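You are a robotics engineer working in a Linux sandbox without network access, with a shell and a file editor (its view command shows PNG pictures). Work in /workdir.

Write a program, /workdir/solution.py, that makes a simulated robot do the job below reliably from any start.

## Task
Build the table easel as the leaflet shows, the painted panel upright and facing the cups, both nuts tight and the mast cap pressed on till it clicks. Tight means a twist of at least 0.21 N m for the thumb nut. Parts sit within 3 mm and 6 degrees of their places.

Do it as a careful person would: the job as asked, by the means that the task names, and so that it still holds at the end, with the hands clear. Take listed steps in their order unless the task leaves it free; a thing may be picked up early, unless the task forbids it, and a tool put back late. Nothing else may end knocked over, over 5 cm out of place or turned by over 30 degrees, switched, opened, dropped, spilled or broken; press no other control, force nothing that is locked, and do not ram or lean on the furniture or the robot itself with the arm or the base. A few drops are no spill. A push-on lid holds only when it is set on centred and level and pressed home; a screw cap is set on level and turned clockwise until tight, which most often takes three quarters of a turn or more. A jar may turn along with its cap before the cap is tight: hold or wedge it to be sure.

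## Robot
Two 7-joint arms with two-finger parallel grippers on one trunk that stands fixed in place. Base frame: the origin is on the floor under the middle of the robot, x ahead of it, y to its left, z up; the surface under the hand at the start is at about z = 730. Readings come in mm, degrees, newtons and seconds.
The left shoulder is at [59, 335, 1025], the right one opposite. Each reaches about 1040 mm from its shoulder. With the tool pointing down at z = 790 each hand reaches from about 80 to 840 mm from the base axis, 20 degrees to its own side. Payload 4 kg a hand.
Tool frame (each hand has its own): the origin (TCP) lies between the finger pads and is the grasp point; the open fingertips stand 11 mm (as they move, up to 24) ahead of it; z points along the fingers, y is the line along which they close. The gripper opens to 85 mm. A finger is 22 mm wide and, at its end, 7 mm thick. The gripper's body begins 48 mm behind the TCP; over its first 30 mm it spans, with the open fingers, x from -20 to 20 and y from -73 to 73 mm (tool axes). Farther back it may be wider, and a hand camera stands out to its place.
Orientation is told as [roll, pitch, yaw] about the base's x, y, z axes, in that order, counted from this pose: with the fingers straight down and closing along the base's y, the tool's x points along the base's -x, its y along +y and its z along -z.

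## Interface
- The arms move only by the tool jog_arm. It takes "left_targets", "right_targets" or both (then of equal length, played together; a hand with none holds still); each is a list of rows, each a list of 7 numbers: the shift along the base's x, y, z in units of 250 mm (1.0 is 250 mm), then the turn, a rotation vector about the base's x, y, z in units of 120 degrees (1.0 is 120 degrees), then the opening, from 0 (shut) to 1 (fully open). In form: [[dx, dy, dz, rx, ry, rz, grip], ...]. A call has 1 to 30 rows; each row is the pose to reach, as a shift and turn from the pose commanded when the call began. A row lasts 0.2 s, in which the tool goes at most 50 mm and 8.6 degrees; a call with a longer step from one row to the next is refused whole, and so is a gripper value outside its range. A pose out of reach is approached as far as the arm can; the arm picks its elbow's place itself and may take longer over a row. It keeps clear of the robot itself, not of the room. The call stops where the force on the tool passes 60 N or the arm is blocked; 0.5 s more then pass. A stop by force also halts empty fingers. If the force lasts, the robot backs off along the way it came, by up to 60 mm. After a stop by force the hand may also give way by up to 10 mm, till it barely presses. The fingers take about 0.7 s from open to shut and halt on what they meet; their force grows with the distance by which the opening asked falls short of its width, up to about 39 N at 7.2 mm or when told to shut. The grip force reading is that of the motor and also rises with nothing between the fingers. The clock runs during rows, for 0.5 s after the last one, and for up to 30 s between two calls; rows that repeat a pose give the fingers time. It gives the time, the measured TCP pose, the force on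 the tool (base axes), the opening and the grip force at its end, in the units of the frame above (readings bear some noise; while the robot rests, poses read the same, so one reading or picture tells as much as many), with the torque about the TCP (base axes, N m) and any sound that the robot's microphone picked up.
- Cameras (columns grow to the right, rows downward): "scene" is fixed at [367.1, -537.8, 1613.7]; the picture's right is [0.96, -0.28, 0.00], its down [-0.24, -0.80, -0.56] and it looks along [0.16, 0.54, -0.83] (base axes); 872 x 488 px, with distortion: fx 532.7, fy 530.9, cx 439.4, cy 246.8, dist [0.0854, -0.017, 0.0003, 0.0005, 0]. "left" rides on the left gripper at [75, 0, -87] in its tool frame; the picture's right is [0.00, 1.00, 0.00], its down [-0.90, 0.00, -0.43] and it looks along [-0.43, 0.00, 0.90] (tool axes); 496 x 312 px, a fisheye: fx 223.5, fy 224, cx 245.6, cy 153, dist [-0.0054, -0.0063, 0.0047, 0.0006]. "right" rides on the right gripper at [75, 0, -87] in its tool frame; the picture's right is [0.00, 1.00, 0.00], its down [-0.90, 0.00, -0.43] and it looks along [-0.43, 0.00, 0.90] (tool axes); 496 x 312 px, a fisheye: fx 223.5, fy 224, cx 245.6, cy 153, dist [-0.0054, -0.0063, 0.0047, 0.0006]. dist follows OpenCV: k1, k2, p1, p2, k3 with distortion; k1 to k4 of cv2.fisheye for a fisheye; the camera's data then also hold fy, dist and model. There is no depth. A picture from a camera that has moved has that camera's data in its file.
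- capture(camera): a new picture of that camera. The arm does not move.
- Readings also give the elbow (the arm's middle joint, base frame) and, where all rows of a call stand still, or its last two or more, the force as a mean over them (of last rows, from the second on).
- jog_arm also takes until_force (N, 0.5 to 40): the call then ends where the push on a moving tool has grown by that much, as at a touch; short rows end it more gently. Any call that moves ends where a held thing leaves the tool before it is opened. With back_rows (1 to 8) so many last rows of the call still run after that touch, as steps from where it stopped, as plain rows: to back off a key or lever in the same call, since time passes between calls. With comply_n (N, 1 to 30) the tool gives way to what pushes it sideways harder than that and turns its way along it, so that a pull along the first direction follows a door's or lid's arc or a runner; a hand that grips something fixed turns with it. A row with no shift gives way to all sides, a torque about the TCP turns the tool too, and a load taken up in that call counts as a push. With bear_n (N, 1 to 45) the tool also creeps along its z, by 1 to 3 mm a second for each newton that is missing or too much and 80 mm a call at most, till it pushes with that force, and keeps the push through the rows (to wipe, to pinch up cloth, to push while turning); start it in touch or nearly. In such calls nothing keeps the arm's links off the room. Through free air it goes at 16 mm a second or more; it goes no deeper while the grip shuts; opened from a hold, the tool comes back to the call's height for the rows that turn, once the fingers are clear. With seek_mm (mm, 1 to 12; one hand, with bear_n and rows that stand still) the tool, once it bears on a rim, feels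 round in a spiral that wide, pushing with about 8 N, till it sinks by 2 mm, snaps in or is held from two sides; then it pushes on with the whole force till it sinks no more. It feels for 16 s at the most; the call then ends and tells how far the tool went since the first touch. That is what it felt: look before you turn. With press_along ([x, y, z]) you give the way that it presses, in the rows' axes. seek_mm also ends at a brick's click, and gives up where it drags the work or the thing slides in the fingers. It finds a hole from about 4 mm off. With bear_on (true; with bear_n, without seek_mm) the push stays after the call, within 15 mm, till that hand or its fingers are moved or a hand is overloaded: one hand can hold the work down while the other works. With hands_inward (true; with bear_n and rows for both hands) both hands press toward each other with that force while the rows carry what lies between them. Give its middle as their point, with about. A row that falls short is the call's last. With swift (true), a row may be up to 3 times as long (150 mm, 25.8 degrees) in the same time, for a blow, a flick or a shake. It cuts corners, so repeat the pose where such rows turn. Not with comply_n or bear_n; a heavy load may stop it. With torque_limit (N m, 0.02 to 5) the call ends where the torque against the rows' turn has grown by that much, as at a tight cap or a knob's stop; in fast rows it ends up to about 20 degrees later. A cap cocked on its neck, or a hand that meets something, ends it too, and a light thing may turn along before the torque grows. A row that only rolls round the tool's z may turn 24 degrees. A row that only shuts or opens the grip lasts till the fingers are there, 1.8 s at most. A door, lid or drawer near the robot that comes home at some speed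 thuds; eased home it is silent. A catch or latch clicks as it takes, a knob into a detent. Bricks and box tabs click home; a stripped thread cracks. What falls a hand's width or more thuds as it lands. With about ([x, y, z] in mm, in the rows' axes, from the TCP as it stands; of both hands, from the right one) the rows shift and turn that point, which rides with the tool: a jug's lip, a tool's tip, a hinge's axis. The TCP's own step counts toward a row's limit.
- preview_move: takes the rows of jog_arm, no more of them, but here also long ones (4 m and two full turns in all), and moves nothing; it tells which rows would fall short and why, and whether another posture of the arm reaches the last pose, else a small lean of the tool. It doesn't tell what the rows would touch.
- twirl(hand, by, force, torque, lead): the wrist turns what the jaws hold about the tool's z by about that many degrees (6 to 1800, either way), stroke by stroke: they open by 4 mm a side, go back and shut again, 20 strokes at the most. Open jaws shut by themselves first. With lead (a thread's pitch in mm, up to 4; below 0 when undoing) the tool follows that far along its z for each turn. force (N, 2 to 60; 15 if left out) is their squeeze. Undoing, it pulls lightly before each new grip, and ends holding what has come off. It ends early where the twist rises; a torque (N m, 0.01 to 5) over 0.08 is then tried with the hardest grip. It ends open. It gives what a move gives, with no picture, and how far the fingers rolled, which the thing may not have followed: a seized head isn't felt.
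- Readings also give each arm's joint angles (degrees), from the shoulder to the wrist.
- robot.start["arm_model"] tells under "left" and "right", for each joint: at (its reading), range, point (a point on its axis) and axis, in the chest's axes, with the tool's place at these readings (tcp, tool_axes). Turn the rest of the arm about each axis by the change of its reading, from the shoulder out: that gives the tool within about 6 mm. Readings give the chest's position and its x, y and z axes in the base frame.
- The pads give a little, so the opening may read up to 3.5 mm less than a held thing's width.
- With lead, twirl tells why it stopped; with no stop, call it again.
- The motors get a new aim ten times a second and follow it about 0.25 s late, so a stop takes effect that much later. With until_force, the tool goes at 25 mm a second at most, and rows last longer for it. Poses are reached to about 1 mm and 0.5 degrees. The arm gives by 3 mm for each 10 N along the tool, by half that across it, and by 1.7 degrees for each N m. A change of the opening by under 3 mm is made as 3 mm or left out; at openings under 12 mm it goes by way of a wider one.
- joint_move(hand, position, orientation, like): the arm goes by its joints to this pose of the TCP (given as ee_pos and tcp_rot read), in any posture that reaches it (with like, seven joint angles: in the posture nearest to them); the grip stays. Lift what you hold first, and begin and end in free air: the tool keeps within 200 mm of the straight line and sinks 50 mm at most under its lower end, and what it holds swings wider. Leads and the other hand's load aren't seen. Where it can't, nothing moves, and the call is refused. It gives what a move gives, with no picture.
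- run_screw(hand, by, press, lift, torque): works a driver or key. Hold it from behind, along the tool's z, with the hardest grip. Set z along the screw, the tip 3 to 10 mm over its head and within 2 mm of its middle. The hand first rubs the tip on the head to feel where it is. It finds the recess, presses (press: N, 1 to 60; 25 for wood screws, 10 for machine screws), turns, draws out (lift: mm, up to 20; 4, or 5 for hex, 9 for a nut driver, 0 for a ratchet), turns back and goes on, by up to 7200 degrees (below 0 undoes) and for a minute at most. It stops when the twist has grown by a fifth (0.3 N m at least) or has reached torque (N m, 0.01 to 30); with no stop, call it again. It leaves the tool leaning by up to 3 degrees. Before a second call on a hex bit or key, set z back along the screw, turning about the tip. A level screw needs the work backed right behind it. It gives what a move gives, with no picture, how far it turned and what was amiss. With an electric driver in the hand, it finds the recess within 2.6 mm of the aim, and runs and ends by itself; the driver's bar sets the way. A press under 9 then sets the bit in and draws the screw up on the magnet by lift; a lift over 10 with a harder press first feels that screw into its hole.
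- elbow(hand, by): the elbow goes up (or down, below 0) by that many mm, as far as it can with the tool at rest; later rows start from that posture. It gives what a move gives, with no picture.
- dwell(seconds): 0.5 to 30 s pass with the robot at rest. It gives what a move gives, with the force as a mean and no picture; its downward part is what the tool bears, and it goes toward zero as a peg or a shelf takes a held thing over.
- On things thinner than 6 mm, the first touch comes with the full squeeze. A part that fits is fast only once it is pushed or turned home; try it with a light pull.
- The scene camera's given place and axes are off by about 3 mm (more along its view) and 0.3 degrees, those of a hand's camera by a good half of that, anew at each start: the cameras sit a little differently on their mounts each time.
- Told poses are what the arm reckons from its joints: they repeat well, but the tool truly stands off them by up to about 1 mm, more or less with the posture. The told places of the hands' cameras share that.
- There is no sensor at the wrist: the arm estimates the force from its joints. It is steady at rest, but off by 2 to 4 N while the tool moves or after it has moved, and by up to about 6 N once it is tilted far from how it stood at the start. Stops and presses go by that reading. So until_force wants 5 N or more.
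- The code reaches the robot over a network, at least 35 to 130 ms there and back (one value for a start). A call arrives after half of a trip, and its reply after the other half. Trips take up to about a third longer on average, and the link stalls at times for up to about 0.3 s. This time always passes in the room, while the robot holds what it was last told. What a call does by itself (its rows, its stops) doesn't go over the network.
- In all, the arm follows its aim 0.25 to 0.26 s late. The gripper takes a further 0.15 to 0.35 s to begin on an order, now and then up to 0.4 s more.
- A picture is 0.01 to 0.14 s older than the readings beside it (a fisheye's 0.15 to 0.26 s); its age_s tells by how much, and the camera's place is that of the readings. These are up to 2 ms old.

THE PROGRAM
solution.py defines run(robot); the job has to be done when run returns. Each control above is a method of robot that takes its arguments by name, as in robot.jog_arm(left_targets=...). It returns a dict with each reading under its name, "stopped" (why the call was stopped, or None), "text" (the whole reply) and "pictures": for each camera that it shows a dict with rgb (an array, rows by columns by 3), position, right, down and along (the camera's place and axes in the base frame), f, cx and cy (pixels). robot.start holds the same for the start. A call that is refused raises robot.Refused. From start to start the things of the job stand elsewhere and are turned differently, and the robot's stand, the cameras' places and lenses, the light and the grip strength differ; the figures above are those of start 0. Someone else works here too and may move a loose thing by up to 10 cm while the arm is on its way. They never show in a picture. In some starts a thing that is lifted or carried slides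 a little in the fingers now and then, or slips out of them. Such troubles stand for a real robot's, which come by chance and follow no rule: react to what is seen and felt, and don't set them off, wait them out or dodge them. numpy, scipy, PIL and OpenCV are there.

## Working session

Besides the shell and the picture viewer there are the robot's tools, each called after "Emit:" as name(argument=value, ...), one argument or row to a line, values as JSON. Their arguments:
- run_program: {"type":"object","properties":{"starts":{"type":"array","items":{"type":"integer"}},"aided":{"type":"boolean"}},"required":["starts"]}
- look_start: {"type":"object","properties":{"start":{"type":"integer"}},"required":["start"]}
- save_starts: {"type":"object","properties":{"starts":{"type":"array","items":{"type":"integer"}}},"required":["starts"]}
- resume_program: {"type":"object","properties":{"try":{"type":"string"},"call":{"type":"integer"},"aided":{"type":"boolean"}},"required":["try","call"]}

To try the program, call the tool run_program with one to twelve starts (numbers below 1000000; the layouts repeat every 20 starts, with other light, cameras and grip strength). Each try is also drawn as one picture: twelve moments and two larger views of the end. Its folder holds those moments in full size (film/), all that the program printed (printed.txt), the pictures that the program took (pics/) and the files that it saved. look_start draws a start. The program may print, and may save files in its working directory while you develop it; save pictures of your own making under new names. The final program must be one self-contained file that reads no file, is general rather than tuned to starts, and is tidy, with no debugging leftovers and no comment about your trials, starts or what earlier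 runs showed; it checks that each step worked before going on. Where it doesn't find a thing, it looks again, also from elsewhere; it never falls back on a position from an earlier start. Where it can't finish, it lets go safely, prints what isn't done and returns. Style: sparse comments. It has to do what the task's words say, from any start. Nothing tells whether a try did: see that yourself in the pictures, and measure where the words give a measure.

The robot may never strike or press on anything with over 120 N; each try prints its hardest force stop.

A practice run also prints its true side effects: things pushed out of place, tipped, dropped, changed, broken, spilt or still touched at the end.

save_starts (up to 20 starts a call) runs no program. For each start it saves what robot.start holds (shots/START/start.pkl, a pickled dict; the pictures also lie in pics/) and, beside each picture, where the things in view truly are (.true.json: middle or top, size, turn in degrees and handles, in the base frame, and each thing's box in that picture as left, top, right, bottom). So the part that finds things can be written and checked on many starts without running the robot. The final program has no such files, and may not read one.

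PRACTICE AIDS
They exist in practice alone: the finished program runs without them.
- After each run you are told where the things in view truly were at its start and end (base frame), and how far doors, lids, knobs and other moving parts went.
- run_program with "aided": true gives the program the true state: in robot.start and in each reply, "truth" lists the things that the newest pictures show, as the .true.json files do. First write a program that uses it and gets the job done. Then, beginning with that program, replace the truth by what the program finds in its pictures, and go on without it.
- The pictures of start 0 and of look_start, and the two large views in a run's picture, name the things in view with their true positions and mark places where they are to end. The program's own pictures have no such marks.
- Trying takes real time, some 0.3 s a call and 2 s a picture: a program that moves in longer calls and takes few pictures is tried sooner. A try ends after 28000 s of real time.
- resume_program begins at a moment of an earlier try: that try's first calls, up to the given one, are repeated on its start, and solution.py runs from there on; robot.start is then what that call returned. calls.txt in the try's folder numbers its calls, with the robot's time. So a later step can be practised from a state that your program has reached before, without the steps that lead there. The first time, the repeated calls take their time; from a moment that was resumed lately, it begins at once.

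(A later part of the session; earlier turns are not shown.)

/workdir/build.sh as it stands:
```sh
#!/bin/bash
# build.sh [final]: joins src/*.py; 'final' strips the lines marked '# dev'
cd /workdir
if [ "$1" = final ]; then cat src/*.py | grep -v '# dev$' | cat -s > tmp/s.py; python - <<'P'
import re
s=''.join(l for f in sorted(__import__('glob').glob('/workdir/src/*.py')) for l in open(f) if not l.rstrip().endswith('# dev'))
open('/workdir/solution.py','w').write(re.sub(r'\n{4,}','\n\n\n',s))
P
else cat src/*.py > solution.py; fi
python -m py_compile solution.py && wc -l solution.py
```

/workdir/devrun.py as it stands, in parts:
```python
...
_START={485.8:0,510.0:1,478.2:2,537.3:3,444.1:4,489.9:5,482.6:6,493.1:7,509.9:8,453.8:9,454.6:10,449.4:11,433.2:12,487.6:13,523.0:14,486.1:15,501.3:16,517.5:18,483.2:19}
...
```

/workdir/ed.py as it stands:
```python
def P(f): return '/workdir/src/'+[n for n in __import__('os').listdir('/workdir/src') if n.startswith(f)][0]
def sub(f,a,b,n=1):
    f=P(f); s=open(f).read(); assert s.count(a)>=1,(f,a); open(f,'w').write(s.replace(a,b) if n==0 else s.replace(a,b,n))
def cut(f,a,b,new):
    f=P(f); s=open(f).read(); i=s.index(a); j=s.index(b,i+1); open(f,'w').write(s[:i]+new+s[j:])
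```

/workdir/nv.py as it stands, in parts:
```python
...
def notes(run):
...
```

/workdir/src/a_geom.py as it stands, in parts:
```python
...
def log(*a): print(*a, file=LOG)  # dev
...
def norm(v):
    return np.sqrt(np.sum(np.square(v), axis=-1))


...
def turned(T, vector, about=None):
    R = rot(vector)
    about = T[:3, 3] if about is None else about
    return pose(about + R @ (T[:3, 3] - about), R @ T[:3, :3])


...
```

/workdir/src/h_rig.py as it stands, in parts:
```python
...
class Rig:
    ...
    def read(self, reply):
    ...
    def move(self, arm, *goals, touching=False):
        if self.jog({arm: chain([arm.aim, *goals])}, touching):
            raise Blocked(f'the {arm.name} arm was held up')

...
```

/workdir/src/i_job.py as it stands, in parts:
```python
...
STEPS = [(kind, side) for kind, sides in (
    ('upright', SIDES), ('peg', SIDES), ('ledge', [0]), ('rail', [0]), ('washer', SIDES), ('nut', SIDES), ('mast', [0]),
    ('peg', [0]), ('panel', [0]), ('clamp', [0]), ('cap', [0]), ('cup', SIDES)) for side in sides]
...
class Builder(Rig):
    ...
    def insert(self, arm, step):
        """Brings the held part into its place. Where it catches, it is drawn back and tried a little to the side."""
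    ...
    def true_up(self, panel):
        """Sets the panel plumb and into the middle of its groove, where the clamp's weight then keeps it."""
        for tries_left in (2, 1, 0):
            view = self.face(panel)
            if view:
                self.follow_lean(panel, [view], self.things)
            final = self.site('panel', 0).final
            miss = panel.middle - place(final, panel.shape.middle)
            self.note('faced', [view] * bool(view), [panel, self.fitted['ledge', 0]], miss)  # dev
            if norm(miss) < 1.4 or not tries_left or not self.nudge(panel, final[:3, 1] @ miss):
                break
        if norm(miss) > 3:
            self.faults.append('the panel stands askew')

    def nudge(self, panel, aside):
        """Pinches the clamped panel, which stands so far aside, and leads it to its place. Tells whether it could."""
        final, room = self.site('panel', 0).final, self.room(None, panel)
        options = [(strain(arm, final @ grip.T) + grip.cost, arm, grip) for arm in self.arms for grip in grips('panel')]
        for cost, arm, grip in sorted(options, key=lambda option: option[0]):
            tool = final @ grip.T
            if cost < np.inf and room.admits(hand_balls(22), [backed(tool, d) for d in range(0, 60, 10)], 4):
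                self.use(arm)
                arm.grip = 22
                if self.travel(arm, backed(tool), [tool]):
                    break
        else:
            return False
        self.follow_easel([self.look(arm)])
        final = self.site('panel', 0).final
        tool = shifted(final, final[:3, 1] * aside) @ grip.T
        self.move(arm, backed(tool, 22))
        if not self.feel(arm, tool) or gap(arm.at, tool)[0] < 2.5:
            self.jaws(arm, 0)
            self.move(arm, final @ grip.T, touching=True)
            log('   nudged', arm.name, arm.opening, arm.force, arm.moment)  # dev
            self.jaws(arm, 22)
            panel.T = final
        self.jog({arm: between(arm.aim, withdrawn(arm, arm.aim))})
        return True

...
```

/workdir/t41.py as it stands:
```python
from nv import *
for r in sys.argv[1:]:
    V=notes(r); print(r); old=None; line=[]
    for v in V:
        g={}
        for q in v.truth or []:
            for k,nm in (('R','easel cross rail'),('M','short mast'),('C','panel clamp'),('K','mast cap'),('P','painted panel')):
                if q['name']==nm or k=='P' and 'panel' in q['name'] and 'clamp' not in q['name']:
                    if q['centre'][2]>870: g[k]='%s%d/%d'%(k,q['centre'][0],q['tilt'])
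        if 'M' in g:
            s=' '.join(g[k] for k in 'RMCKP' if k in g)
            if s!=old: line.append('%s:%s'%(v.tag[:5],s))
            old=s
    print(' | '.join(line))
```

```bash
cd /workdir && cat > tmp/e2.py <<'E'
import sys; sys.path.insert(0,'/workdir')
from ed import *
sub('i',"if norm(miss) < 1.4 or not","if norm(miss) < 1.8 or not")
sub('i',"""            self.move(arm, final @ grip.T, touching=True)
""","""            self.move(arm, final @ grip.T, touching=True)
            # That has tipped the mast back a little, so the top comes forward again.
            final = turned(final, final[:3, 1] * -.8)
            self.move(arm, final @ grip.T, touching=True)
""")
E
python tmp/e2.py && ./build.sh && grep -n "^def turned" -A4 src/a_geom.py && cat all13.sh && sed -n '/^class Sim/,/^for n in/p' t13.py && cat devrun.py
```

```text
2540 solution.py
82:def turned(T, vector, about=None):
83-    R = rot(vector)
84-    about = T[:3, 3] if about is None else about
85-    return pose(about + R @ (T[:3, 3] - about), R @ T[:3, :3])
86-
#!/bin/bash
python t13.py 0 2 4 6 8 10 12 14 16 18 > tmp/p0.txt 2>&1 &
python t13.py 1 3 5 7 9 11 13 15 17 19 > tmp/p1.txt 2>&1; wait; sort -n tmp/p0.txt tmp/p1.txt
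class Sim(Builder):
    resets=0; spun=0
    def read(s,r): pass
    def jog(s,paths,touching=False,**o):
        for a,p in paths.items():
            Q=a.follow(a.q,p); s.reply['t']+=.2*len(p)+.8
            if 'torque_limit' in o:
                s.spun+=len(p)*gap(a.aim,p[0])[1]
            if len(Q)<len(p): say('SHORT',len(Q),len(p),np.degrees(a.q).round(),p[-1][:3,3],a.stretch(p[-1])); out.append('SHORT'); return 'out of reach'
            if o.get("until_force")==5: pass
            elif a.thing or not touching:
                room=Room([t for t in s.things if t is not a.thing and t is not s.target])
                if not room.admits(hand_balls(round(a.opening if a.thing else a.grip)),p,-1): say('HIT',p[-1][:3,3],a.name,[(t.kind,t.middle,a.aim[:3,3],len(p)) for t in s.things if t is not a.thing and t is not s.target and not Room([t]).admits(hand_balls(round(a.opening if a.thing else a.grip)),p,-1)]); out.append('HIT:%s'%s.target.kind)
            a.q,a.aim,a.at=Q[-1],p[-1],p[-1]
            if a.thing: a.thing.T=a.at@a.hold
            if 'torque_limit' in o and s.spun>2100: return 'torque'
        return ''
    def jaws(s,a,w): a.grip=w; a.opening=max(w,s.width); s.reply['t']+=1.3
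    def look(s,a): s.pics+=1
    def note(s,*a): pass
    def follow_load(s,*a): pass
    def follow_easel(s,*a): return True
    def inspect(s,t,n):
        for _ in range(n): s.vantage(t.middle,130+t.shape.radius)
    def confirm(s,thing,view): pass
    def take(s,thing,way): s.width=way.grip.width; s.target=thing; s.spun=0; Builder.take(s,thing,way)
    def yielded(s,*a): return 0.
    def recover(s,t): raise Failed('astray')
    def shown(s,*a): return True
    def present(s,*a): return True
    def snug(s,*a): return True
    def review(s): return [None]
    def watch(s,arm):
        s.seen=None; s.face(arm.thing); s.park(s.other(arm))
    def look(s,a): s.pics+=1; s.eye=place(a.at,EYE); return None
    def face(s,p):
        n=s.pics; Builder.face(s,p); out.append('F%.2f'%(unit(s.eye-p.middle)@-p.T[:3,0]) if s.pics>n else 'NOFACE')
    def peck(s,arm,site,tilted): s.move(arm,tilted(5.4,site.aside)); return site.aside
    def finish(s,arm,step):
        s.heard='' if PRESS else 'snap'; Builder.finish(s,arm,step)
for n in map(int,sys.argv[1:]):
# exec'd at the beginning of run() in dev builds: state dumps, tracebacks
import pickle as _pk, traceback as _tb, time as _tm, resource as _rs
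_START={485.8:0,510.0:1,478.2:2,537.3:3,444.1:4,489.9:5,482.6:6,493.1:7,509.9:8,453.8:9,454.6:10,449.4:11,433.2:12,487.6:13,523.0:14,486.1:15,501.3:16,517.5:18,483.2:19}
def _dump(b,tag):
    st=dict(t=b.reply['t'],things=[(t.kind,t.T,t.checked,t.fallen) for t in b.things],fitted={k:b.things.index(t) for k,t in b.fitted.items() if t in b.things},
        arms=[(a.aim,a.grip,a.mount.error,a.mount.grey,a.mount.patch) for a in b.arms],shots=getattr(b,'shots',-1))
    with open('states.pkl','ab') as f: _pk.dump((tag,st),f)
def _load(b,path,tag):
    with open(path,'rb') as f:
        while True:
            k,st=_pk.load(f)
            if k==tag: break
    b.things=[]
    for kind,T,c,fa in st['things']:
        t=Thing(kind,T); t.checked,t.fallen=c,fa; b.things.append(t)
    b.fitted={k:b.things[i] for k,i in st['fitted'].items()}; b.mat,b.base=b.things[:2]
    for a,(aim,g,e,grey,patch) in zip(b.arms,st['arms']): a.aim,a.grip,a.mount.error,a.mount.grey,a.mount.patch=aim,g,e,grey,patch
    b.shots=st['shots']
_fit0=Builder.fit
def _fit(s,step):
    _dump(s,step); log('== %s t=%.1f cpu=%.0f mem=%d'%(step,s.reply['t'],_tm.process_time(),_rs.getrusage(0).ru_maxrss/1024)); return _fit0(s,step)
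Builder.fit=_fit
_build0=Builder.build
def _build(s):
    try: return _build0(s)
    except Failed: raise
    except Exception: log(_tb.format_exc()); raise Failed('crash')
Builder.build=_build
```

```bash
cd /workdir && time ./all13.sh | cut -c1-170
```

```text
0 [50.  0.] t795 p107 u4 cpu9 x661 F0.84 HIT:clamp F0.95 N1
1 [0. 0.] t752 p109 u2 cpu8 x611 F0.47 F0.95 N1
2 [  0. 100.] t834 p121 u3 cpu25 R:cup x612 R:upright R:rail SHORT SHORT F0.83 HIT:clamp F0.95 N1
3 [-50. 100.] t780 p113 u2 cpu23 x561 R:upright F0.84 HIT:clamp F0.84 N1
4 [-100. -100.] t801 p111 u4 cpu8 x511 R:peg F0.47 F0.95 N1
5 [-50.   0.] t790 p113 u3 cpu26 x560 R:upright F0.47 F0.95 N1
6 [-50.   0.] t785 p112 u3 cpu25 x561 R:upright F0.47 HIT:clamp F0.95 N1
7 [50. 50.] t799 p110 u2 cpu7 x661 w0/200 F0.83 HIT:clamp F0.95 N1
8 [-50. -50.] t796 p113 u6 cpu7 R:cup x561 F0.47 F0.95 N1
9 [ 50. 100.] t795 p114 u2 cpu7 R:cup x661 SHORT F0.83 HIT:clamp F0.95 N1
10 [-100.  100.] t853 p119 u4 cpu49 x511 R:upright R:mast F0.84 F0.94 N1
11 [-50. -50.] t789 p112 u6 cpu7 R:cup x561 F0.47 HIT:clamp F0.95 N1
12 [-50.   0.] t774 p111 u3 cpu19 x561 R:upright F0.47 HIT:clamp F0.95 N1
13 [50. 50.] t814 p109 u1 cpu7 x661 w0/200 SHORT F0.83 F0.95 N1
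14 [100. -50.] t810 p116 u3 cpu13 x671 R:upright F0.83 HIT:clamp F0.95 N1
15 [0. 0.] t794 p109 u5 cpu5 x611 F0.47 F0.95 N1
16 [100.  50.] t971 p111 u2 cpu6 R:cup x686 w14/120 F0.83 F0.95 N1
17 [50. 50.] t853 p107 u4 cpu9 x661 w0/200 SHORT F0.83 HIT:clamp F0.95 N1
18 [ 0. 50.] t877 p116 u3 cpu35 x611 R:upright R:upright SHORT F0.47 SHORT F0.95 N1
19 [-50. 100.] t876 p120 u4 cpu33 R:cup x561 R:upright R:upright F0.84 HIT:clamp F0.94 N1
real	3m22.737s
user	5m37.934s
sys	0m0.355s
```

```bash
cd /workdir && python t13.py 6 | grep -i "HIT" | cut -c1-300
```

```text
HIT [542.6   55.17 984.54] left [('panel', array([539.06,  54.66, 887.86]), array([ 543.85,   54.57, 1006.54]), 5)]
6 [-50.   0.] t785 p112 u3 cpu27 x561 F0.47 HIT:clamp F0.95 N1
```

```bash
cd /workdir && cat > trial.py <<'E'
G=globals(); exec(open('/workdir/devrun.py').read(), G)
n=_START.get(round(robot.start['left_ee_pos'][0],1))
log('start',n)
G['SKIP']=[k for k,_ in STEPS if k!='cup']
E
./build.sh
```

```text
2540 solution.py
```

Emit:
run_program(
  starts=[5,11,19],
  aided=true,
)

```text
start 5: the program ran to its end; ended at 122 s after 99 calls; force stops 0; side effects: none; picture: runs/022_start5/film.png
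truly, at the start (base frame, mm): easel upright middle [502.0, 240.0, 752.0], turned -90.0 degrees; thick washer middle [365.0, -135.0, 752.0], turned -90.0 degrees; white water cup middle [490.0, -325.0, 759.0], turned -26.0 degrees; easel upright middle [502.0, 296.0, 752.0], turned -90.0 degrees; thick washer middle [365.0, -185.0, 752.0], turned -90.0 degrees; white water cup middle [547.0, -257.0, 759.0], turned 149.0 degrees; dark peg middle [453.0, -125.0, 750.0], turned -90.0 degrees; dark peg middle [453.0, -177.0, 750.0], turned -90.0 degrees; dark peg middle [437.0, -229.0, 750.0], turned -90.0 degrees; grooved ledge middle [375.0, 55.0, 757.0], turned -90.0 degrees; easel cross rail middle [623.0, 451.0, 753.0], turned -47.0 degrees; short mast middle [412.0, 427.0, 749.0], turned -90.0 degrees; painted panel middle [598.0, -245.0, 817.0], turned -90.0 degrees; panel clamp middle [472.0, 484.0, 749.0], turned -79.0 degrees; thumb nut middle [314.0, -119.0, 740.0], turned 74.0 degrees; thumb nut middle [413.0, -353.0, 749.0], turned 153.0 degrees
truly, at the end (base frame, mm): easel upright middle [502.0, 240.0, 752.0], turned -90.0 degrees; thick washer middle [365.0, -135.0, 752.0], turned -90.0 degrees; white water cup middle [479.0, 91.0, 777.0], turned -11.0 degrees; easel upright middle [502.0, 296.0, 752.0], turned -90.0 degrees; thick washer middle [365.0, -185.0, 752.0], turned -90.0 degrees; white water cup middle [479.0, 19.0, 777.0], turned 164.0 degrees; dark peg middle [453.0, -125.0, 750.0], turned -90.0 degrees; dark peg middle [453.0, -177.0, 750.0], turned -90.0 degrees; dark peg middle [437.0, -229.0, 750.0], turned -90.0 degrees; grooved ledge middle [375.0, 55.0, 757.0], turned -90.0 degrees; easel cross rail middle [623.0, 451.0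, 753.0], turned -47.0 degrees; short mast middle [412.0, 427.0, 749.0], turned -90.0 degrees; painted panel middle [598.0, -245.0, 817.0], turned -90.0 degrees; panel clamp middle [472.0, 484.0, 749.0], turned -79.0 degrees; thumb nut middle [314.0, -119.0, 740.0], turned 73.0 degrees; thumb nut middle [413.0, -353.0, 749.0], turned 153.0 degrees
Not done: crash; still to fit: upright, peg, ledge, rail, washer, nut, mast, panel, clamp, cap

start 11: the program ran to its end; ended at 267 s after 214 calls; force stops 0; side effects: none; picture: runs/022_start11/film.png
truly, at the start (base frame, mm): easel upright middle [502.0, 190.0, 752.0], turned -90.0 degrees; thick washer middle [365.0, -185.0, 752.0], turned -90.0 degrees; white water cup middle [365.0, -318.0, 759.0], turned -75.0 degrees; easel upright middle [502.0, 246.0, 752.0], turned -90.0 degrees; thick washer middle [365.0, -235.0, 752.0], turned -90.0 degrees; white water cup middle [639.0, -165.0, 759.0], turned 152.0 degrees; dark peg middle [453.0, -175.0, 750.0], turned -90.0 degrees; dark peg middle [453.0, -227.0, 750.0], turned -90.0 degrees; dark peg middle [437.0, -279.0, 750.0], turned -90.0 degrees; grooved ledge middle [375.0, 5.0, 757.0], turned -90.0 degrees; easel cross rail middle [402.0, 457.0, 743.0], turned 177.0 degrees; short mast middle [412.0, 377.0, 749.0], turned -90.0 degrees; painted panel middle [599.0, -295.0, 817.0], turned -90.0 degrees; panel clamp middle [620.0, 347.0, 749.0], turned -39.0 degrees; thumb nut middle [316.0, -135.0, 742.0], turned -93.0 degrees; thumb nut middle [500.0, -439.0, 744.0], turned 178.0 degrees
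truly, at the end (base frame, mm): easel upright middle [502.0, 190.0, 752.0], turned -90.0 degrees; thick washer middle [365.0, -185.0, 752.0], turned -90.0 degrees; white water cup middle [480.0, -31.0, 779.0], turned -59.0 degrees; easel upright middle [502.0, 246.0, 752.0], turned -90.0 degrees; thick washer middle [365.0, -235.0, 752.0], turned -90.0 degrees; white water cup middle [481.0, 41.0, 779.0], turned 150.0 degrees; dark peg middle [453.0, -175.0, 750.0], turned -89.0 degrees; dark peg middle [453.0, -227.0, 750.0], turned -89.0 degrees; dark peg middle [437.0, -279.0, 750.0], turned -91.0 degrees; grooved ledge middle [375.0, 5.0, 757.0], turned -90.0 degrees; easel cross rail middle [402.0, 457.0, 743.0], turned 177.0 degrees; short mast middle [412.0, 377.0, 749.0], turned -90.0 degrees; painted panel middle [597.0, -295.0, 817.0], turned -90.0 degrees; panel clamp middle [620.0, 347.0, 749.0], turned -39.0 degrees; thumb nut middle [316.0, -135.0, 742.0], turned -93.0 degrees; thumb nut middle [500.0, -439.0, 744.0], turned 178.0 degrees
Not done: crash; still to fit: upright, peg, ledge, rail, washer, nut, mast, panel, clamp, cap

start 19: the program ran to its end; ended at 126 s after 96 calls; force stops 0; side effects: none; picture: runs/022_start19/film.png
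truly, at the start (base frame, mm): easel upright middle [502.0, 340.0, 752.0], turned -90.0 degrees; thick washer middle [365.0, -35.0, 752.0], turned -90.0 degrees; white water cup middle [401.0, -260.0, 759.0], turned -88.0 degrees; easel upright middle [502.0, 396.0, 752.0], turned -90.0 degrees; thick washer middle [365.0, -85.0, 752.0], turned -90.0 degrees; white water cup middle [649.0, -12.0, 759.0], turned 177.0 degrees; dark peg middle [453.0, -25.0, 750.0], turned -90.0 degrees; dark peg middle [453.0, -77.0, 750.0], turned -90.0 degrees; dark peg middle [437.0, -129.0, 750.0], turned -90.0 degrees; grooved ledge middle [318.0, 146.0, 756.0], turned 81.0 degrees; easel cross rail middle [438.0, 458.0, 753.0], turned 2.0 degrees; short mast middle [412.0, 527.0, 749.0], turned -90.0 degrees; painted panel middle [598.0, -145.0, 817.0], turned -90.0 degrees; panel clamp middle [630.0, 574.0, 749.0], turned -50.0 degrees; thumb nut middle [536.0, -211.0, 749.0], turned 10.0 degrees; thumb nut middle [502.0, -287.0, 744.0], turned 180.0 degrees
truly, at the end (base frame, mm): easel upright middle [502.0, 340.0, 752.0], turned -90.0 degrees; thick washer middle [365.0, -35.0, 752.0], turned -90.0 degrees; white water cup middle [480.0, 192.0, 777.0], turned -74.0 degrees; easel upright middle [502.0, 396.0, 752.0], turned -90.0 degrees; thick washer middle [365.0, -85.0, 752.0], turned -90.0 degrees; white water cup middle [480.0, 119.0, 777.0], turned 177.0 degrees; dark peg middle [453.0, -25.0, 750.0], turned -90.0 degrees; dark peg middle [453.0, -77.0, 750.0], turned -90.0 degrees; dark peg middle [437.0, -129.0, 750.0], turned -90.0 degrees; grooved ledge middle [318.0, 146.0, 756.0], turned 81.0 degrees; easel cross rail middle [438.0, 458.0, 753.0],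 turned 2.0 degrees; painted panel middle [598.0, -145.0, 817.0], turned -90.0 degrees; panel clamp middle [630.0, 574.0, 749.0], turned -50.0 degrees; thumb nut middle [536.0, -211.0, 749.0], turned 10.0 degrees; thumb nut middle [502.0, -287.0, 744.0], turned 180.0 degrees; mast cap middle [540.0, 582.0, 753.0], turned 93.0 degrees
Not done: crash; still to fit: upright, peg, ledge, rail, washer, nut, mast, panel, clamp, cap
```

```bash
cd /workdir && cat lg.sh; ./lg.sh 022_start11 "('cup" 175 | head -90
```

```text
#!/bin/bash
# lg.sh RUN [from-pattern]: compact log
awk -v p="${2:-==}" 'index($0,p){on=1} on' runs/$1/log.txt | grep -v 'every row is in reach' | cut -c1-${3:-230}
== ('cup', -1) t=61.2 cpu=25 mem=173
63 inspect #[17] cup m0.78 e[ 0.2 -0.1 -0.2] t0/0
plan ('cup', -1) right w38 [ 0.  0. 18.] c7.5 (z[-0.  0. -1.] x[-1.  -0.3 -0. ] s312) (z[ 0. -0. -1.] x[-0.9 -0.5 -0. ] s525) (52, 52)
66 take #[18] cup m0.75 e[ 0.5 -0.1 -0.2] t0/0 [ 0.2 -0.1 -0.   0.2 -0.1  0. ]
   grip 38.0 38 [ 0.32  0.08  0.3  -0.04  0.07 -0.  ]
75 sight #[20] cup m0.52 e[ 0.1  0.4 -0.1] t8/8 base m0.82 hold [-0.1  0.   0.1 -0.2 -0.5 -0. ] site [ 0.4 -0.   0.3  0.   0.  -0. ]
76 sight #[21] cup m0.52 e[ 0.2 -0.4 -0.5] t8/8 base m0.62 hold [ 0.  -0.1 -0.   0.1  0.2  0. ] site [-0.3 -0.  -0.1  0.   0.   0. ]
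   landed False 4.4 4.0 [1.1 0.2 2.2] [-0.15 -0.06 -0.07]
   drawn 1.9 [ 2.1 -0.5  2.6] [0.12 0.27 0.03]
   slip? 0.33 0.57 [ 1.5  1.1 -1.5 -0.9  1.5 -0. ]
   moved cup 93 122 266 4 [ 1.6  1.1 -1.5 -0.6  1.3 -0. ]
84 angled #[22] cup m0.60 e[ 1.5  1.3 -2.4] t2/4 False [6.79 6.79] [-1.3  0.   5.1] [-0.3  -0.36 -0.07]
   home False left 1.3 off [1.9 1.1 0. ] [0.6 2.  4.7] [-0.09 -0.4  -0.16]
   moved cup 54 144 308 2 [ 2.6  1.6  0.  -1.1  1.3  0. ]
89 done #[23] cup m0.67 e[ 1.7  0.5 -2. ] t2/6 [ 2.4  1.6  0.1 -1.1  1.3 -0. ]
   redo (2.5435067026198284, 1.6786845877249355)
plan ('cup', -1) right w38 [ 0.  0. 18.] c7.5 (z[-0. -0. -1.] x[-0.9 -0.5  0. ] s537) (z[ 0.  0. -1.] x[-0.9 -0.5 -0. ] s525) (52, 52)
90 take #[24] cup m0.81 e[ 1.3 -0.4 -2.1] t5/6 [-0.4 -0.9 -0.1 -1.9  2.4 -0. ]
   grip 38.0 38 [-0.02  0.25 -0.25 -0.24 -0.24 -0.14]
97 sight #[26] cup m0.69 e[ 1.5  1.  -1.3] t8/7 base m0.79 hold [-0.3  0.  -0.2  0.1 -0.   0. ] site [ 0.6 -0.3  0.1  0.   0.  -0.1]
99 sight #[27] cup m0.68 e[ 1.7  0.4 -1.7] t8/7 base m0.64 hold [-0. -0. -0.  0.  0. -0.] site [-0.2  0.  -0.1  0.   0.   0. ]
   landed False 3.4 4.0 [-0.7 -0.4  2.5] [-0.19 -0.32 -0.14]
   drawn 1.8 [ 0.9 -1.3  2.6] [ 0.09  0.06 -0.03]
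   slip? 0.28 0.54 [ 1.3  0.7 -0.2 -3.9  7.3  0. ]
   moved cup 35 105 288 3 [ 1.6  0.8  0.  -4.   7.2  0. ]
108 angled #[28] cup m0.65 e[ 2.5  1.4 -2.7] t8/10 False [2.03 2.03] [-0.1 -0.8  6. ] [-0.02 -0.4  -0.13]
110 sight #[29] cup m0.67 e[ 2.5  0.9 -1.1] t7/6 base m0.53 hold [ 0.2  0.1 -0.1 -0.   1.3 -0. ] site [-0.3 -0.2 -0.1  0.  -0.   0.1]
   landed False 3.6 4.0 [2.  1.7 2.8] [-0.14  0.17 -0.13]
   drawn 1.5 [1.9 0.9 2. ] [-0.1   0.22 -0.22]
118 angled #[30] cup m0.58 e[ 2.3  1.6 -1.9] t0/2 True [1.79 1.79] [-1.6 -1.3  3.1] [-0.01 -0.26  0.04]
120 sight #[31] cup m0.66 e[ 2.6  1.5 -0.9] t8/6 base m0.40 hold [ 0.1  0.1  0.  -0.1  0.2  0. ] site [-0.3 -0.4 -0.   0.  -0.  -0. ]
   miss [-0.36  0.34  1.25 -0.18 -0.03 -0.11]
   landed False 3.4 4.0 [-0.2  1.2  2.9] [-0.3  -0.2  -0.22]
   drawn 1.4 [ 1.4  0.2 -0.2] [ 0.07  0.08 -0.03]
   slip? 0.45 0.53 [ 0.6  0.3 -0.2 -1.6  2.7  0. ]
   moved cup 56 95 258 13 [ 0.7  0.5 -0.1 -2.4  4.1  0. ]
129 angled #[32] cup m0.63 e[ 2.9  1.8 -1.7] t3/4 True [1.76 1.76] [-1.9 -1.4  0.6] [ 0.16 -0.41 -0.15]
130 sight #[33] cup m0.69 e[ 3.6  1.8 -1.2] t8/8 base m0.43 hold [ 0.1  0.1  0.1 -0.1 -0.2  0. ] site [ 0.1  0.2  0.2  0.  -0.   0. ]
   landed False 2.3 4.0 [ 1.9 -1.   5.8] [-0.18  0.25 -0.03]
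   drawn 1.7 [ 0.7 -0.3  1.3] [-0.09 -0.1   0.  ]
139 angled #[34] cup m0.64 e[ 3.3  1.4 -2.1] t0/1 True [2.19 2.19] [-0.5  0.7  2.1] [-0.27 -0.06 -0.12]
141 sight #[35] cup m0.71 e[ 2.7  1.9 -1.3] t8/7 base m0.55 hold [ 0.2  0.   0.  -0.1  0.3  0. ] site [ 0.6 -0.1  0.1  0.  -0.   0. ]
   landed False 3.8 4.0 [ 0.4 -1.5  2.6] [-0.05  0.05  0.06]
   drawn 1.7 [ 3.7 -1.5  2.1] [ 0.08 -0.06 -0.1 ]
150 angled #[36] cup m0.53 e[ 2.7  1.7 -1.4] t1/4 True [2.13 2.13] [-1.9 -1.9  1.2] [ 0.12 -0.32 -0.05]
   slip? 0.67 0.26 [-1.7 -0.8  1.8  0.3 -0.4  0. ]
151 sight #[37] cup m0.55 e[ 3.5  1.  -0.6] t8/6 base m0.53 hold [ 0.1  0.1  0.  -0.1  0.3  0. ] site [-0.2  0.2 -0.1  0.  -0.  -0. ]
misfit
   slip? 0.69 0.48 [ 0.  -0.1 -0.2 -0.6  1.2 -0.1]
155 stage #[38] cup m0.54 e[ 2.9  1.5 -1.9] t4/6
   miss [ 0.86  0.81  0.35  0.45 -0.33  0.15]
161 inspect #[39] cup m0.82 e[ 1.1  0.6 -1.8] t4/6
174 review #[40, 41] base m0.75
plan ('cup', -1) right w38 [ 0.  0. 18.] c7.5 (z[-0.  -0.1 -1. ] x[-0.9 -0.5  0.1] s547) (z[ 0.  0. -1.] x[-0.9 -0.5 -0. ] s525) (52, 52)
185 take #[42] cup m0.78 e[ 0.4  0.9 -1.8] t5/6 [-0.7  0.3 -0.  -0.4  1.8 -0. ]
   grip 38.0 38 [ 0.52 -0.23 -0.38  0.04  0.01  0.18]
192 sight #[44] cup m0.67 e[ 1.5  0.2 -0.9] t8/7 base m0.80 hold [-0.2  0.  -0.2 -0.1 -0.1 -0. ] site [-0.4 -0.3 -0.1  0.   0.  -0.1]
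194 sight #[45] cup m0.67 e[ 1.1  0.7 -1.5] t8/7 base m0.60 hold [-0.1 -0.1 -0.   0.  -0.  -0. ] site [-0.3 -0.   0.   0.   0.  -0. ]
   landed False 4.3 4.0 [0.8 1.5 3.7] [-0.39 -0.03 -0.17]
   drawn 1.9 [2.9 2.1 1.6] [-0.33  0.09 -0.24]
202 angled #[46] cup m0.58 e[ 0.8  0.3 -1.5] t0/2 False [5.43 5.43] [-0.3 -0.1  5.7] [-0.06 -0.37 -0.19]
   home False left 0.9 off [1.5 0.6 0. ] [ 1.6 -0.7  4.3] [-0.02 -0.48 -0.13]
   moved cup 65 131 312 0 [ 3.1  0.9  0.  -0.   1.8 -0. ]
207 done #[47] cup m0.66 e[ 1.9  0.5 -2. ] t2/7 [ 3.2  0.5  0.  -0.   1.8 -0. ]
== ('cup', 1) t=207.4 cpu=29 mem=226
plan ('cup', 1) right w38 [ 0.  0. 18.] c7.5 (z[-0. -0. -1.] x[-1.  -0.3  0. ] s421) (z[ 0.  0. -1.] x[-0.9 -0.5 -0. ] s569) (52, 52)
210 take #[48] cup m0.72 e[ 0.6 -0.  -0.1] t0/0 [ 0.5  0.5  0.   0.1 -0.1  0. ]
   grip 37.6 38 [ 0.09  0.04 -0.23 -0.04 -0.05  0.11]
220 sight #[50] cup m0.50 e[ 0.4 -0.4 -0.6] t8/8 base m0.68 hold [-0.1 -0.   0.1 -0.2 -0.6 -0. ] site [ 0.5 -0.5  0.1  0.   0.  -0. ]
221 sight #[51] cup m0.52 e[ 0.6  0.1 -0.8] t8/7 base m0.54 hold [ 0.1  0.   0.  -0.   0.1 -0. ] site [-0.4 -0.1 -0.1  0.   0.   0.1]
   landed False 4.1 4.0 [ 0.2 -0.1  2.5] [-0.26 -0.15 -0.08]
   drawn 2.0 [2.7 0.  2.1] [-0.26  0.11 -0.07]
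230 angled #[52] cup m0.48 e[ 0.6 -0.2  0.1] t0/2 False [4.72 4.72] [0.  2.7 7.5] [-0.09 -0.64 -0.09]
   home False left 2.5 off [1.2 1.4 0. ] [1.3 3.  7.7] [-0.04 -0.64 -0.01]
   moved cup 74 129 311 1 [ 3.3  1.4  0.  -0.3  1.4  0. ]
234 done #[53] cup m0.64 e[ 1.5  0.3 -2. ] t1/7 [ 2.8  1.6  0.1 -0.3  1.4  0. ]
   redo (3.1798187701014067, 1.4055883972576269)
plan ('cup', 1) left w38 [ 0.  0. 18.] c7.5 (z[-0. -0. -1.] x[-0.9  0.5  0. ] s527) (z[-0.  0. -1.] x[-0.9  0.5  0. ] s519) (52, 52)
242 take #[54] cup m0.67 e[ 1.4 -0.9 -1.9] t6/7 [-0.1 -1.2  0.1 -2.2  3.8  0. ]
   grip 37.2 38 [ 0.1  -0.37  0.47  0.26  0.17  0.05]
   slip? 0.65 0.30 [-0.4  0.4 -0.6 -1.4 -2.6 -0.2]
249 sight #[56] cup m0.22 e[ 2.1 -1.3 -0.7] t7/10 base m0.79 hold [ 0.4 -0.   0.1 -0.2  0.8  0. ] site [ 0.9  0.2  0.2 -0.   0.  -0.1]
   slip? 0.84 0.36 [-0.3  0.4 -0.5 -2.1 -3.3 -0.3]
250 sight #[57] cup m0.25 e[ 1.7 -1.4 -1.3] t8/11 base m0.78 hold [ 0.1 -0.1  0.1 -0.  -0.2 -0. ] site [-0.1  0.2 -0.1 -0.   0.   0. ]
   landed False 3.8 4.0 [ 1.1 -0.5 -1. ] [-0.02  0.1  -0.17]
   drawn 2.4 [ 2.9 -0.9 -0.2] [ 0.03  0.   -0.17]
   slip? 0.74 0.33 [ 0.   0.3 -0.5 -1.9 -3.1  0. ]
259 angled #[58] cup m0.17 e[ 1.6 -1.1 -1.2] t0/3 True [4.14 4.14] [ 2.4 -0.6  1.2] [ 0.15  0.03 -0.23]
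   home False left 2.5 off [ 0.7 -0.5 -0. ] [0.9 0.1 6.2] [ 0.13  0.17 -0.22]
   moved cup 71 119 333 3 [ 2.7 -0.4  0.1 -1.   2.4  0. ]
```

```bash
cd /workdir && for n in 5 19; do ./lg.sh 022_start$n "('cup" 175 | grep -v "STOP\|inspect\|take\|grip" | head -30; done
```

```text
== ('cup', -1) t=10.6 cpu=22 mem=174
plan ('cup', -1) right w38 [ 0.  0. 18.] c8.7 (z[ 0.3  0.1 -1. ] x[-0.9 -0.2 -0.3] s413) (z[ 0.2  0.1 -1. ] x[-0.8 -0.5 -0.3] s472) (52, 52)
47 sight #[15] cup m0.42 e[-0.7  1.6 -0.3] t8/8 base m0.79 hold [-0.2  0.1 -0.   0.   0.  -0. ] site [-0.4  0.3  0.2  0.   0.   0. ]
48 sight #[16] cup m0.49 e[0.3 1.2 0.4] t8/8 base m0.61 hold [-0.2 -0.1 -0.1  0.2 -0.2 -0. ] site [-0. -0.  0.  0.  0. -0.]
   landed False 4.7 4.0 [-0.5  1.   1. ] [-0.1   0.15  0.03]
   drawn 1.8 [2.6 0.9 2.1] [ 0.05  0.26 -0.29]
57 angled #[17] cup m0.53 e[0.4 1.  0.4] t0/0 False [7.45 7.45] [ 0.1 -1.   2.6] [ 0.13 -0.1   0.05]
   home False left 0.5 off [-0.2  0.2  0. ] [ 0.5 -0.1  3.6] [-0.08  0.15 -0.01]
61 done #[18] cup m0.76 e[ 0.5  0.4 -0.1] t0/0 [-0.1 -0.4 -0.   0.1 -0.1 -0.1]
== ('cup', 1) t=60.8 cpu=23 mem=174
plan ('cup', 1) right w38 [ 0.  0. 18.] c7.5 (z[-0.  0. -1.] x[-1.  -0.3  0. ] s436) (z[ 0.  0. -1.] x[-0.9 -0.5 -0. ] s604) (52, 52)
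75 sight #[22] cup m0.41 e[-0.6  0.8 -0.2] t8/8 base m0.73 hold [-0.3 -0.  -0.1 -0.  -0.  -0. ] site [-0.  -0.4  0.1  0.   0.  -0.1]
76 sight #[23] cup m0.49 e[0.  1.  0.4] t8/8 base m0.58 hold [-0.  -0.  -0.1 -0.  -0.2 -0. ] site [-0.2  0.1 -0.   0.   0.   0.2]
   landed False 3.9 4.0 [ 0.8 -0.6  0.8] [-0.05  0.28  0.  ]
   drawn 2.3 [1.3 0.4 1.3] [0.17 0.22 0.  ]
85 angled #[24] cup m0.36 e[0.1 1.3 0.3] t1/4 False [4.35 4.35] [2.  0.  4.2] [-0.12  0.19  0.05]
   home False left 2.3 off [1.1 1.3 0. ] [ 0.9 -0.4  7.6] [0.06 0.22 0.06]
   moved cup 62 157 315 1 [ 2.8  1.7  0.1 -0.7  1.9 -0. ]
89 done #[25] cup m0.74 e[ 1.8  1.9 -2. ] t2/6 [ 2.6  1.8  0.  -0.7  1.9  0. ]
   redo (2.7050599173140046, 2.038230524349592)
plan ('cup', 1) left w38 [ 0.  0. 18.] c7.5 (z[-0. -0. -1.] x[-0.9  0.5  0. ] s501) (z[ 0.  0. -1.] x[-0.9  0.5  0. ] s492) (52, 52)
104 sight #[28] cup m0.26 e[ 1.  -0.  -0.5] t9/8 base m0.64 hold [-0.8  0.2 -0.5 -0.3 -0.3  0. ] site [ 0.5  0.1  0.1 -0.   0.   0. ]
106 sight #[29] cup m0.38 e[ 1.3 -0.1 -0.5] t8/7 base m0.71 hold [ 0.1 -0.1  0.   0.1  0.1 -0. ] site [ 0.1 -0.2 -0.  -0.   0.   0.1]
   landed False 4.2 4.0 [-1.8  0.3  0. ] [-0.02 -0.2   0.12]
   drawn 1.7 [-1.8  1.  -1.8] [-0.14 -0.32 -0.09]
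114 angled #[30] cup m0.33 e[ 0.3 -0.2 -1.6] t1/1 False [8.53 8.53] [-0.8  1.5 -1.6] [-0.38 -0.22 -0.14]
   home False left -0.8 off [ 0.3 -0.1 -0. ] [-1.3  0.4 -0.8] [-0.16 -0.1  -0.13]
119 done #[31] cup m0.78 e[-0.8  0.5 -0.1] t0/0 [-1.   0.3 -0.1  0.1 -0.   0.1]
Traceback (most recent call last):
  File "<string>", line 25, in _build
== ('cup', -1) t=64.2 cpu=23 mem=174
plan ('cup', -1) left w38 [ 0.  0. 18.] c7.5 (z[ 0. -0. -1.] x[-0.9  0.5 -0. ] s448) (z[-0. -0. -1.] x[-0.9  0.5  0. ] s481) (52, 52)
73 sight #[19] cup m0.23 e[ 1.2 -0.3  0.4] t9/8 base m0.82 e[1.1 0.7 0. ] t0/0 hold [-0.3  0.1 -0.   0.2 -0.6  0. ] site [ 0.4  0.6  0.2 -0.   0.   0.1]
74 sight #[20] cup m0.38 e[ 0.2 -0.5  0.3] t8/7 base m0.79 e[ 0.5  0.7 -0.1] t0/0 hold [ 0.1 -0.   0.  -0.   0.2 -0. ] site [-0.6  0.1 -0.1 -0.   0.  -0.1]
   landed False 4.3 4.0 [-0.5  0.4 -0.8] [-0.02 -0.26  0.17]
   drawn 1.7 [ 2.  -1.1  0.5] [ 0.33 -0.41  0.07]
83 angled #[21] cup m0.34 e[ 0.3 -0.2  0. ] t0/0 False [7.77 7.77] [ 0.5 -1.1 -0.8] [ 0.23 -0.16  0.04]
   home False left 0.0 off [ 0.1 -0.4  0. ] [-1.5 -0.7  1.7] [ 0.31 -0.32  0.1 ]
87 done #[22] cup m0.70 e[-0.2 -0.4 -0. ] t0/0 [-0.4 -0.7  0.   0.  -0.1 -0. ]
== ('cup', 1) t=87.2 cpu=24 mem=174
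plan ('cup', 1) right w38 [ 0.  0. 18.] c7.3 (z[ 0.1  0.  -1. ] x[-0.9 -0.5 -0.1] s313) (z[ 0.1  0.1 -1. ] x[-0.7 -0.7 -0.1] s636) (52, 52)
106 sight #[26] cup m0.51 e[1.1 1.  0.6] t8/7 base m0.72 hold [-0.2  0.  -0.1  0.1  0.  -0. ] site [ 0.1  0.4  0.   0.   0.  -0.2]
108 sight #[27] cup m0.52 e[0.6 0.9 0.5] t8/7 base m0.74 hold [ 0.1 -0.   0.  -0.   0.1  0. ] site [ 0.1  0.3  0.1 -0.   0.   0.1]
   landed False 4.1 4.0 [-1.1  0.2  0.3] [ 0.06 -0.17  0.12]
   drawn 1.7 [ 0.1 -0.6  0.9] [ 0.31 -0.11  0.1 ]
117 angled #[28] cup m0.47 e[ 0.9  0.8 -0.1] t0/2 False [4.02 4.02] [-0.2 -1.1  6. ] [-0.05 -0.26  0.18]
   home False left 3.1 off [ 0.4  0.7 -0. ] [-1.3 -0.8  6.1] [-0.01 -0.23  0.14]
122 done #[29] cup m0.72 e[1.1 0.  0.1] t0/0 [ 0.6  0.5  0.   0.1  0.1 -0.1]
Traceback (most recent call last):
  File "<string>", line 25, in _build
  File "solution.py", line 2505, in build
    self.true_up(self.fitted['panel', 0])
                 ~~~~~~~~~~~^^^^^^^^^^^^
KeyError: ('panel', 0)

EXC Traceback (most recent call last):
  File "<string>", line 25, in _build
  File "solution.py", line 2505, in build
    self.true_up(self.fitted['panel', 0])
                 ~~~~~~~~~~~^^^^^^^^^^^^
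```

```bash
cd /workdir && grep -n "'base'" -A4 src/c_parts.py | head -12; cat > t42.py <<'E'
from nv import *
V={v.number:v for v in notes(sys.argv[1])}
ims=[]
for n in map(int,sys.argv[2].split(',')):
    v=V[n]; x0,y0,x1,y1=map(int,sys.argv[3].split(','))
    ims.append(cv2.resize(v.rgb[y0:y1,x0:x1],None,fx=float(sys.argv[4]),fy=float(sys.argv[4]),interpolation=cv2.INTER_CUBIC))
cv2.imwrite('tmp/a.png',np.hstack(ims)[...,::-1])
E
python t42.py 022_start11 20,23 130,100,370,290 3
```

```text
11:    'base': Shape('wood', [box((-110, 40), 120, (-26, 0))],
12-                  [box(7.3, (s * POST - 7.3, s * POST + 7.3), (-21, 0)) for s in SIDES]
13-                  + [rod(20, -8, 0, (-80, s * 36, 0)) for s in SIDES]),
14-    'upright': Shape('wood', [box(7, 7, (-20, 0)), box(10, 10, (0, 146)), rod(3.5, 146, 184)],
15-                     [rod(4.1, -10, 10, (0, 0, 32), X)]),
--
49:    'base': ([LEVEL], [], 360),
50-    'leaflet': ([rot(Y * 30)], [], 360),
51-    'panel': ([rot(Y * -4)], [LYING], 360),
52-    'upright': ([LYING], [rot(X * 90) @ LYING], 360),
53-    'mast': ([LYING], [rot(X * 90) @ LYING], 360),
```

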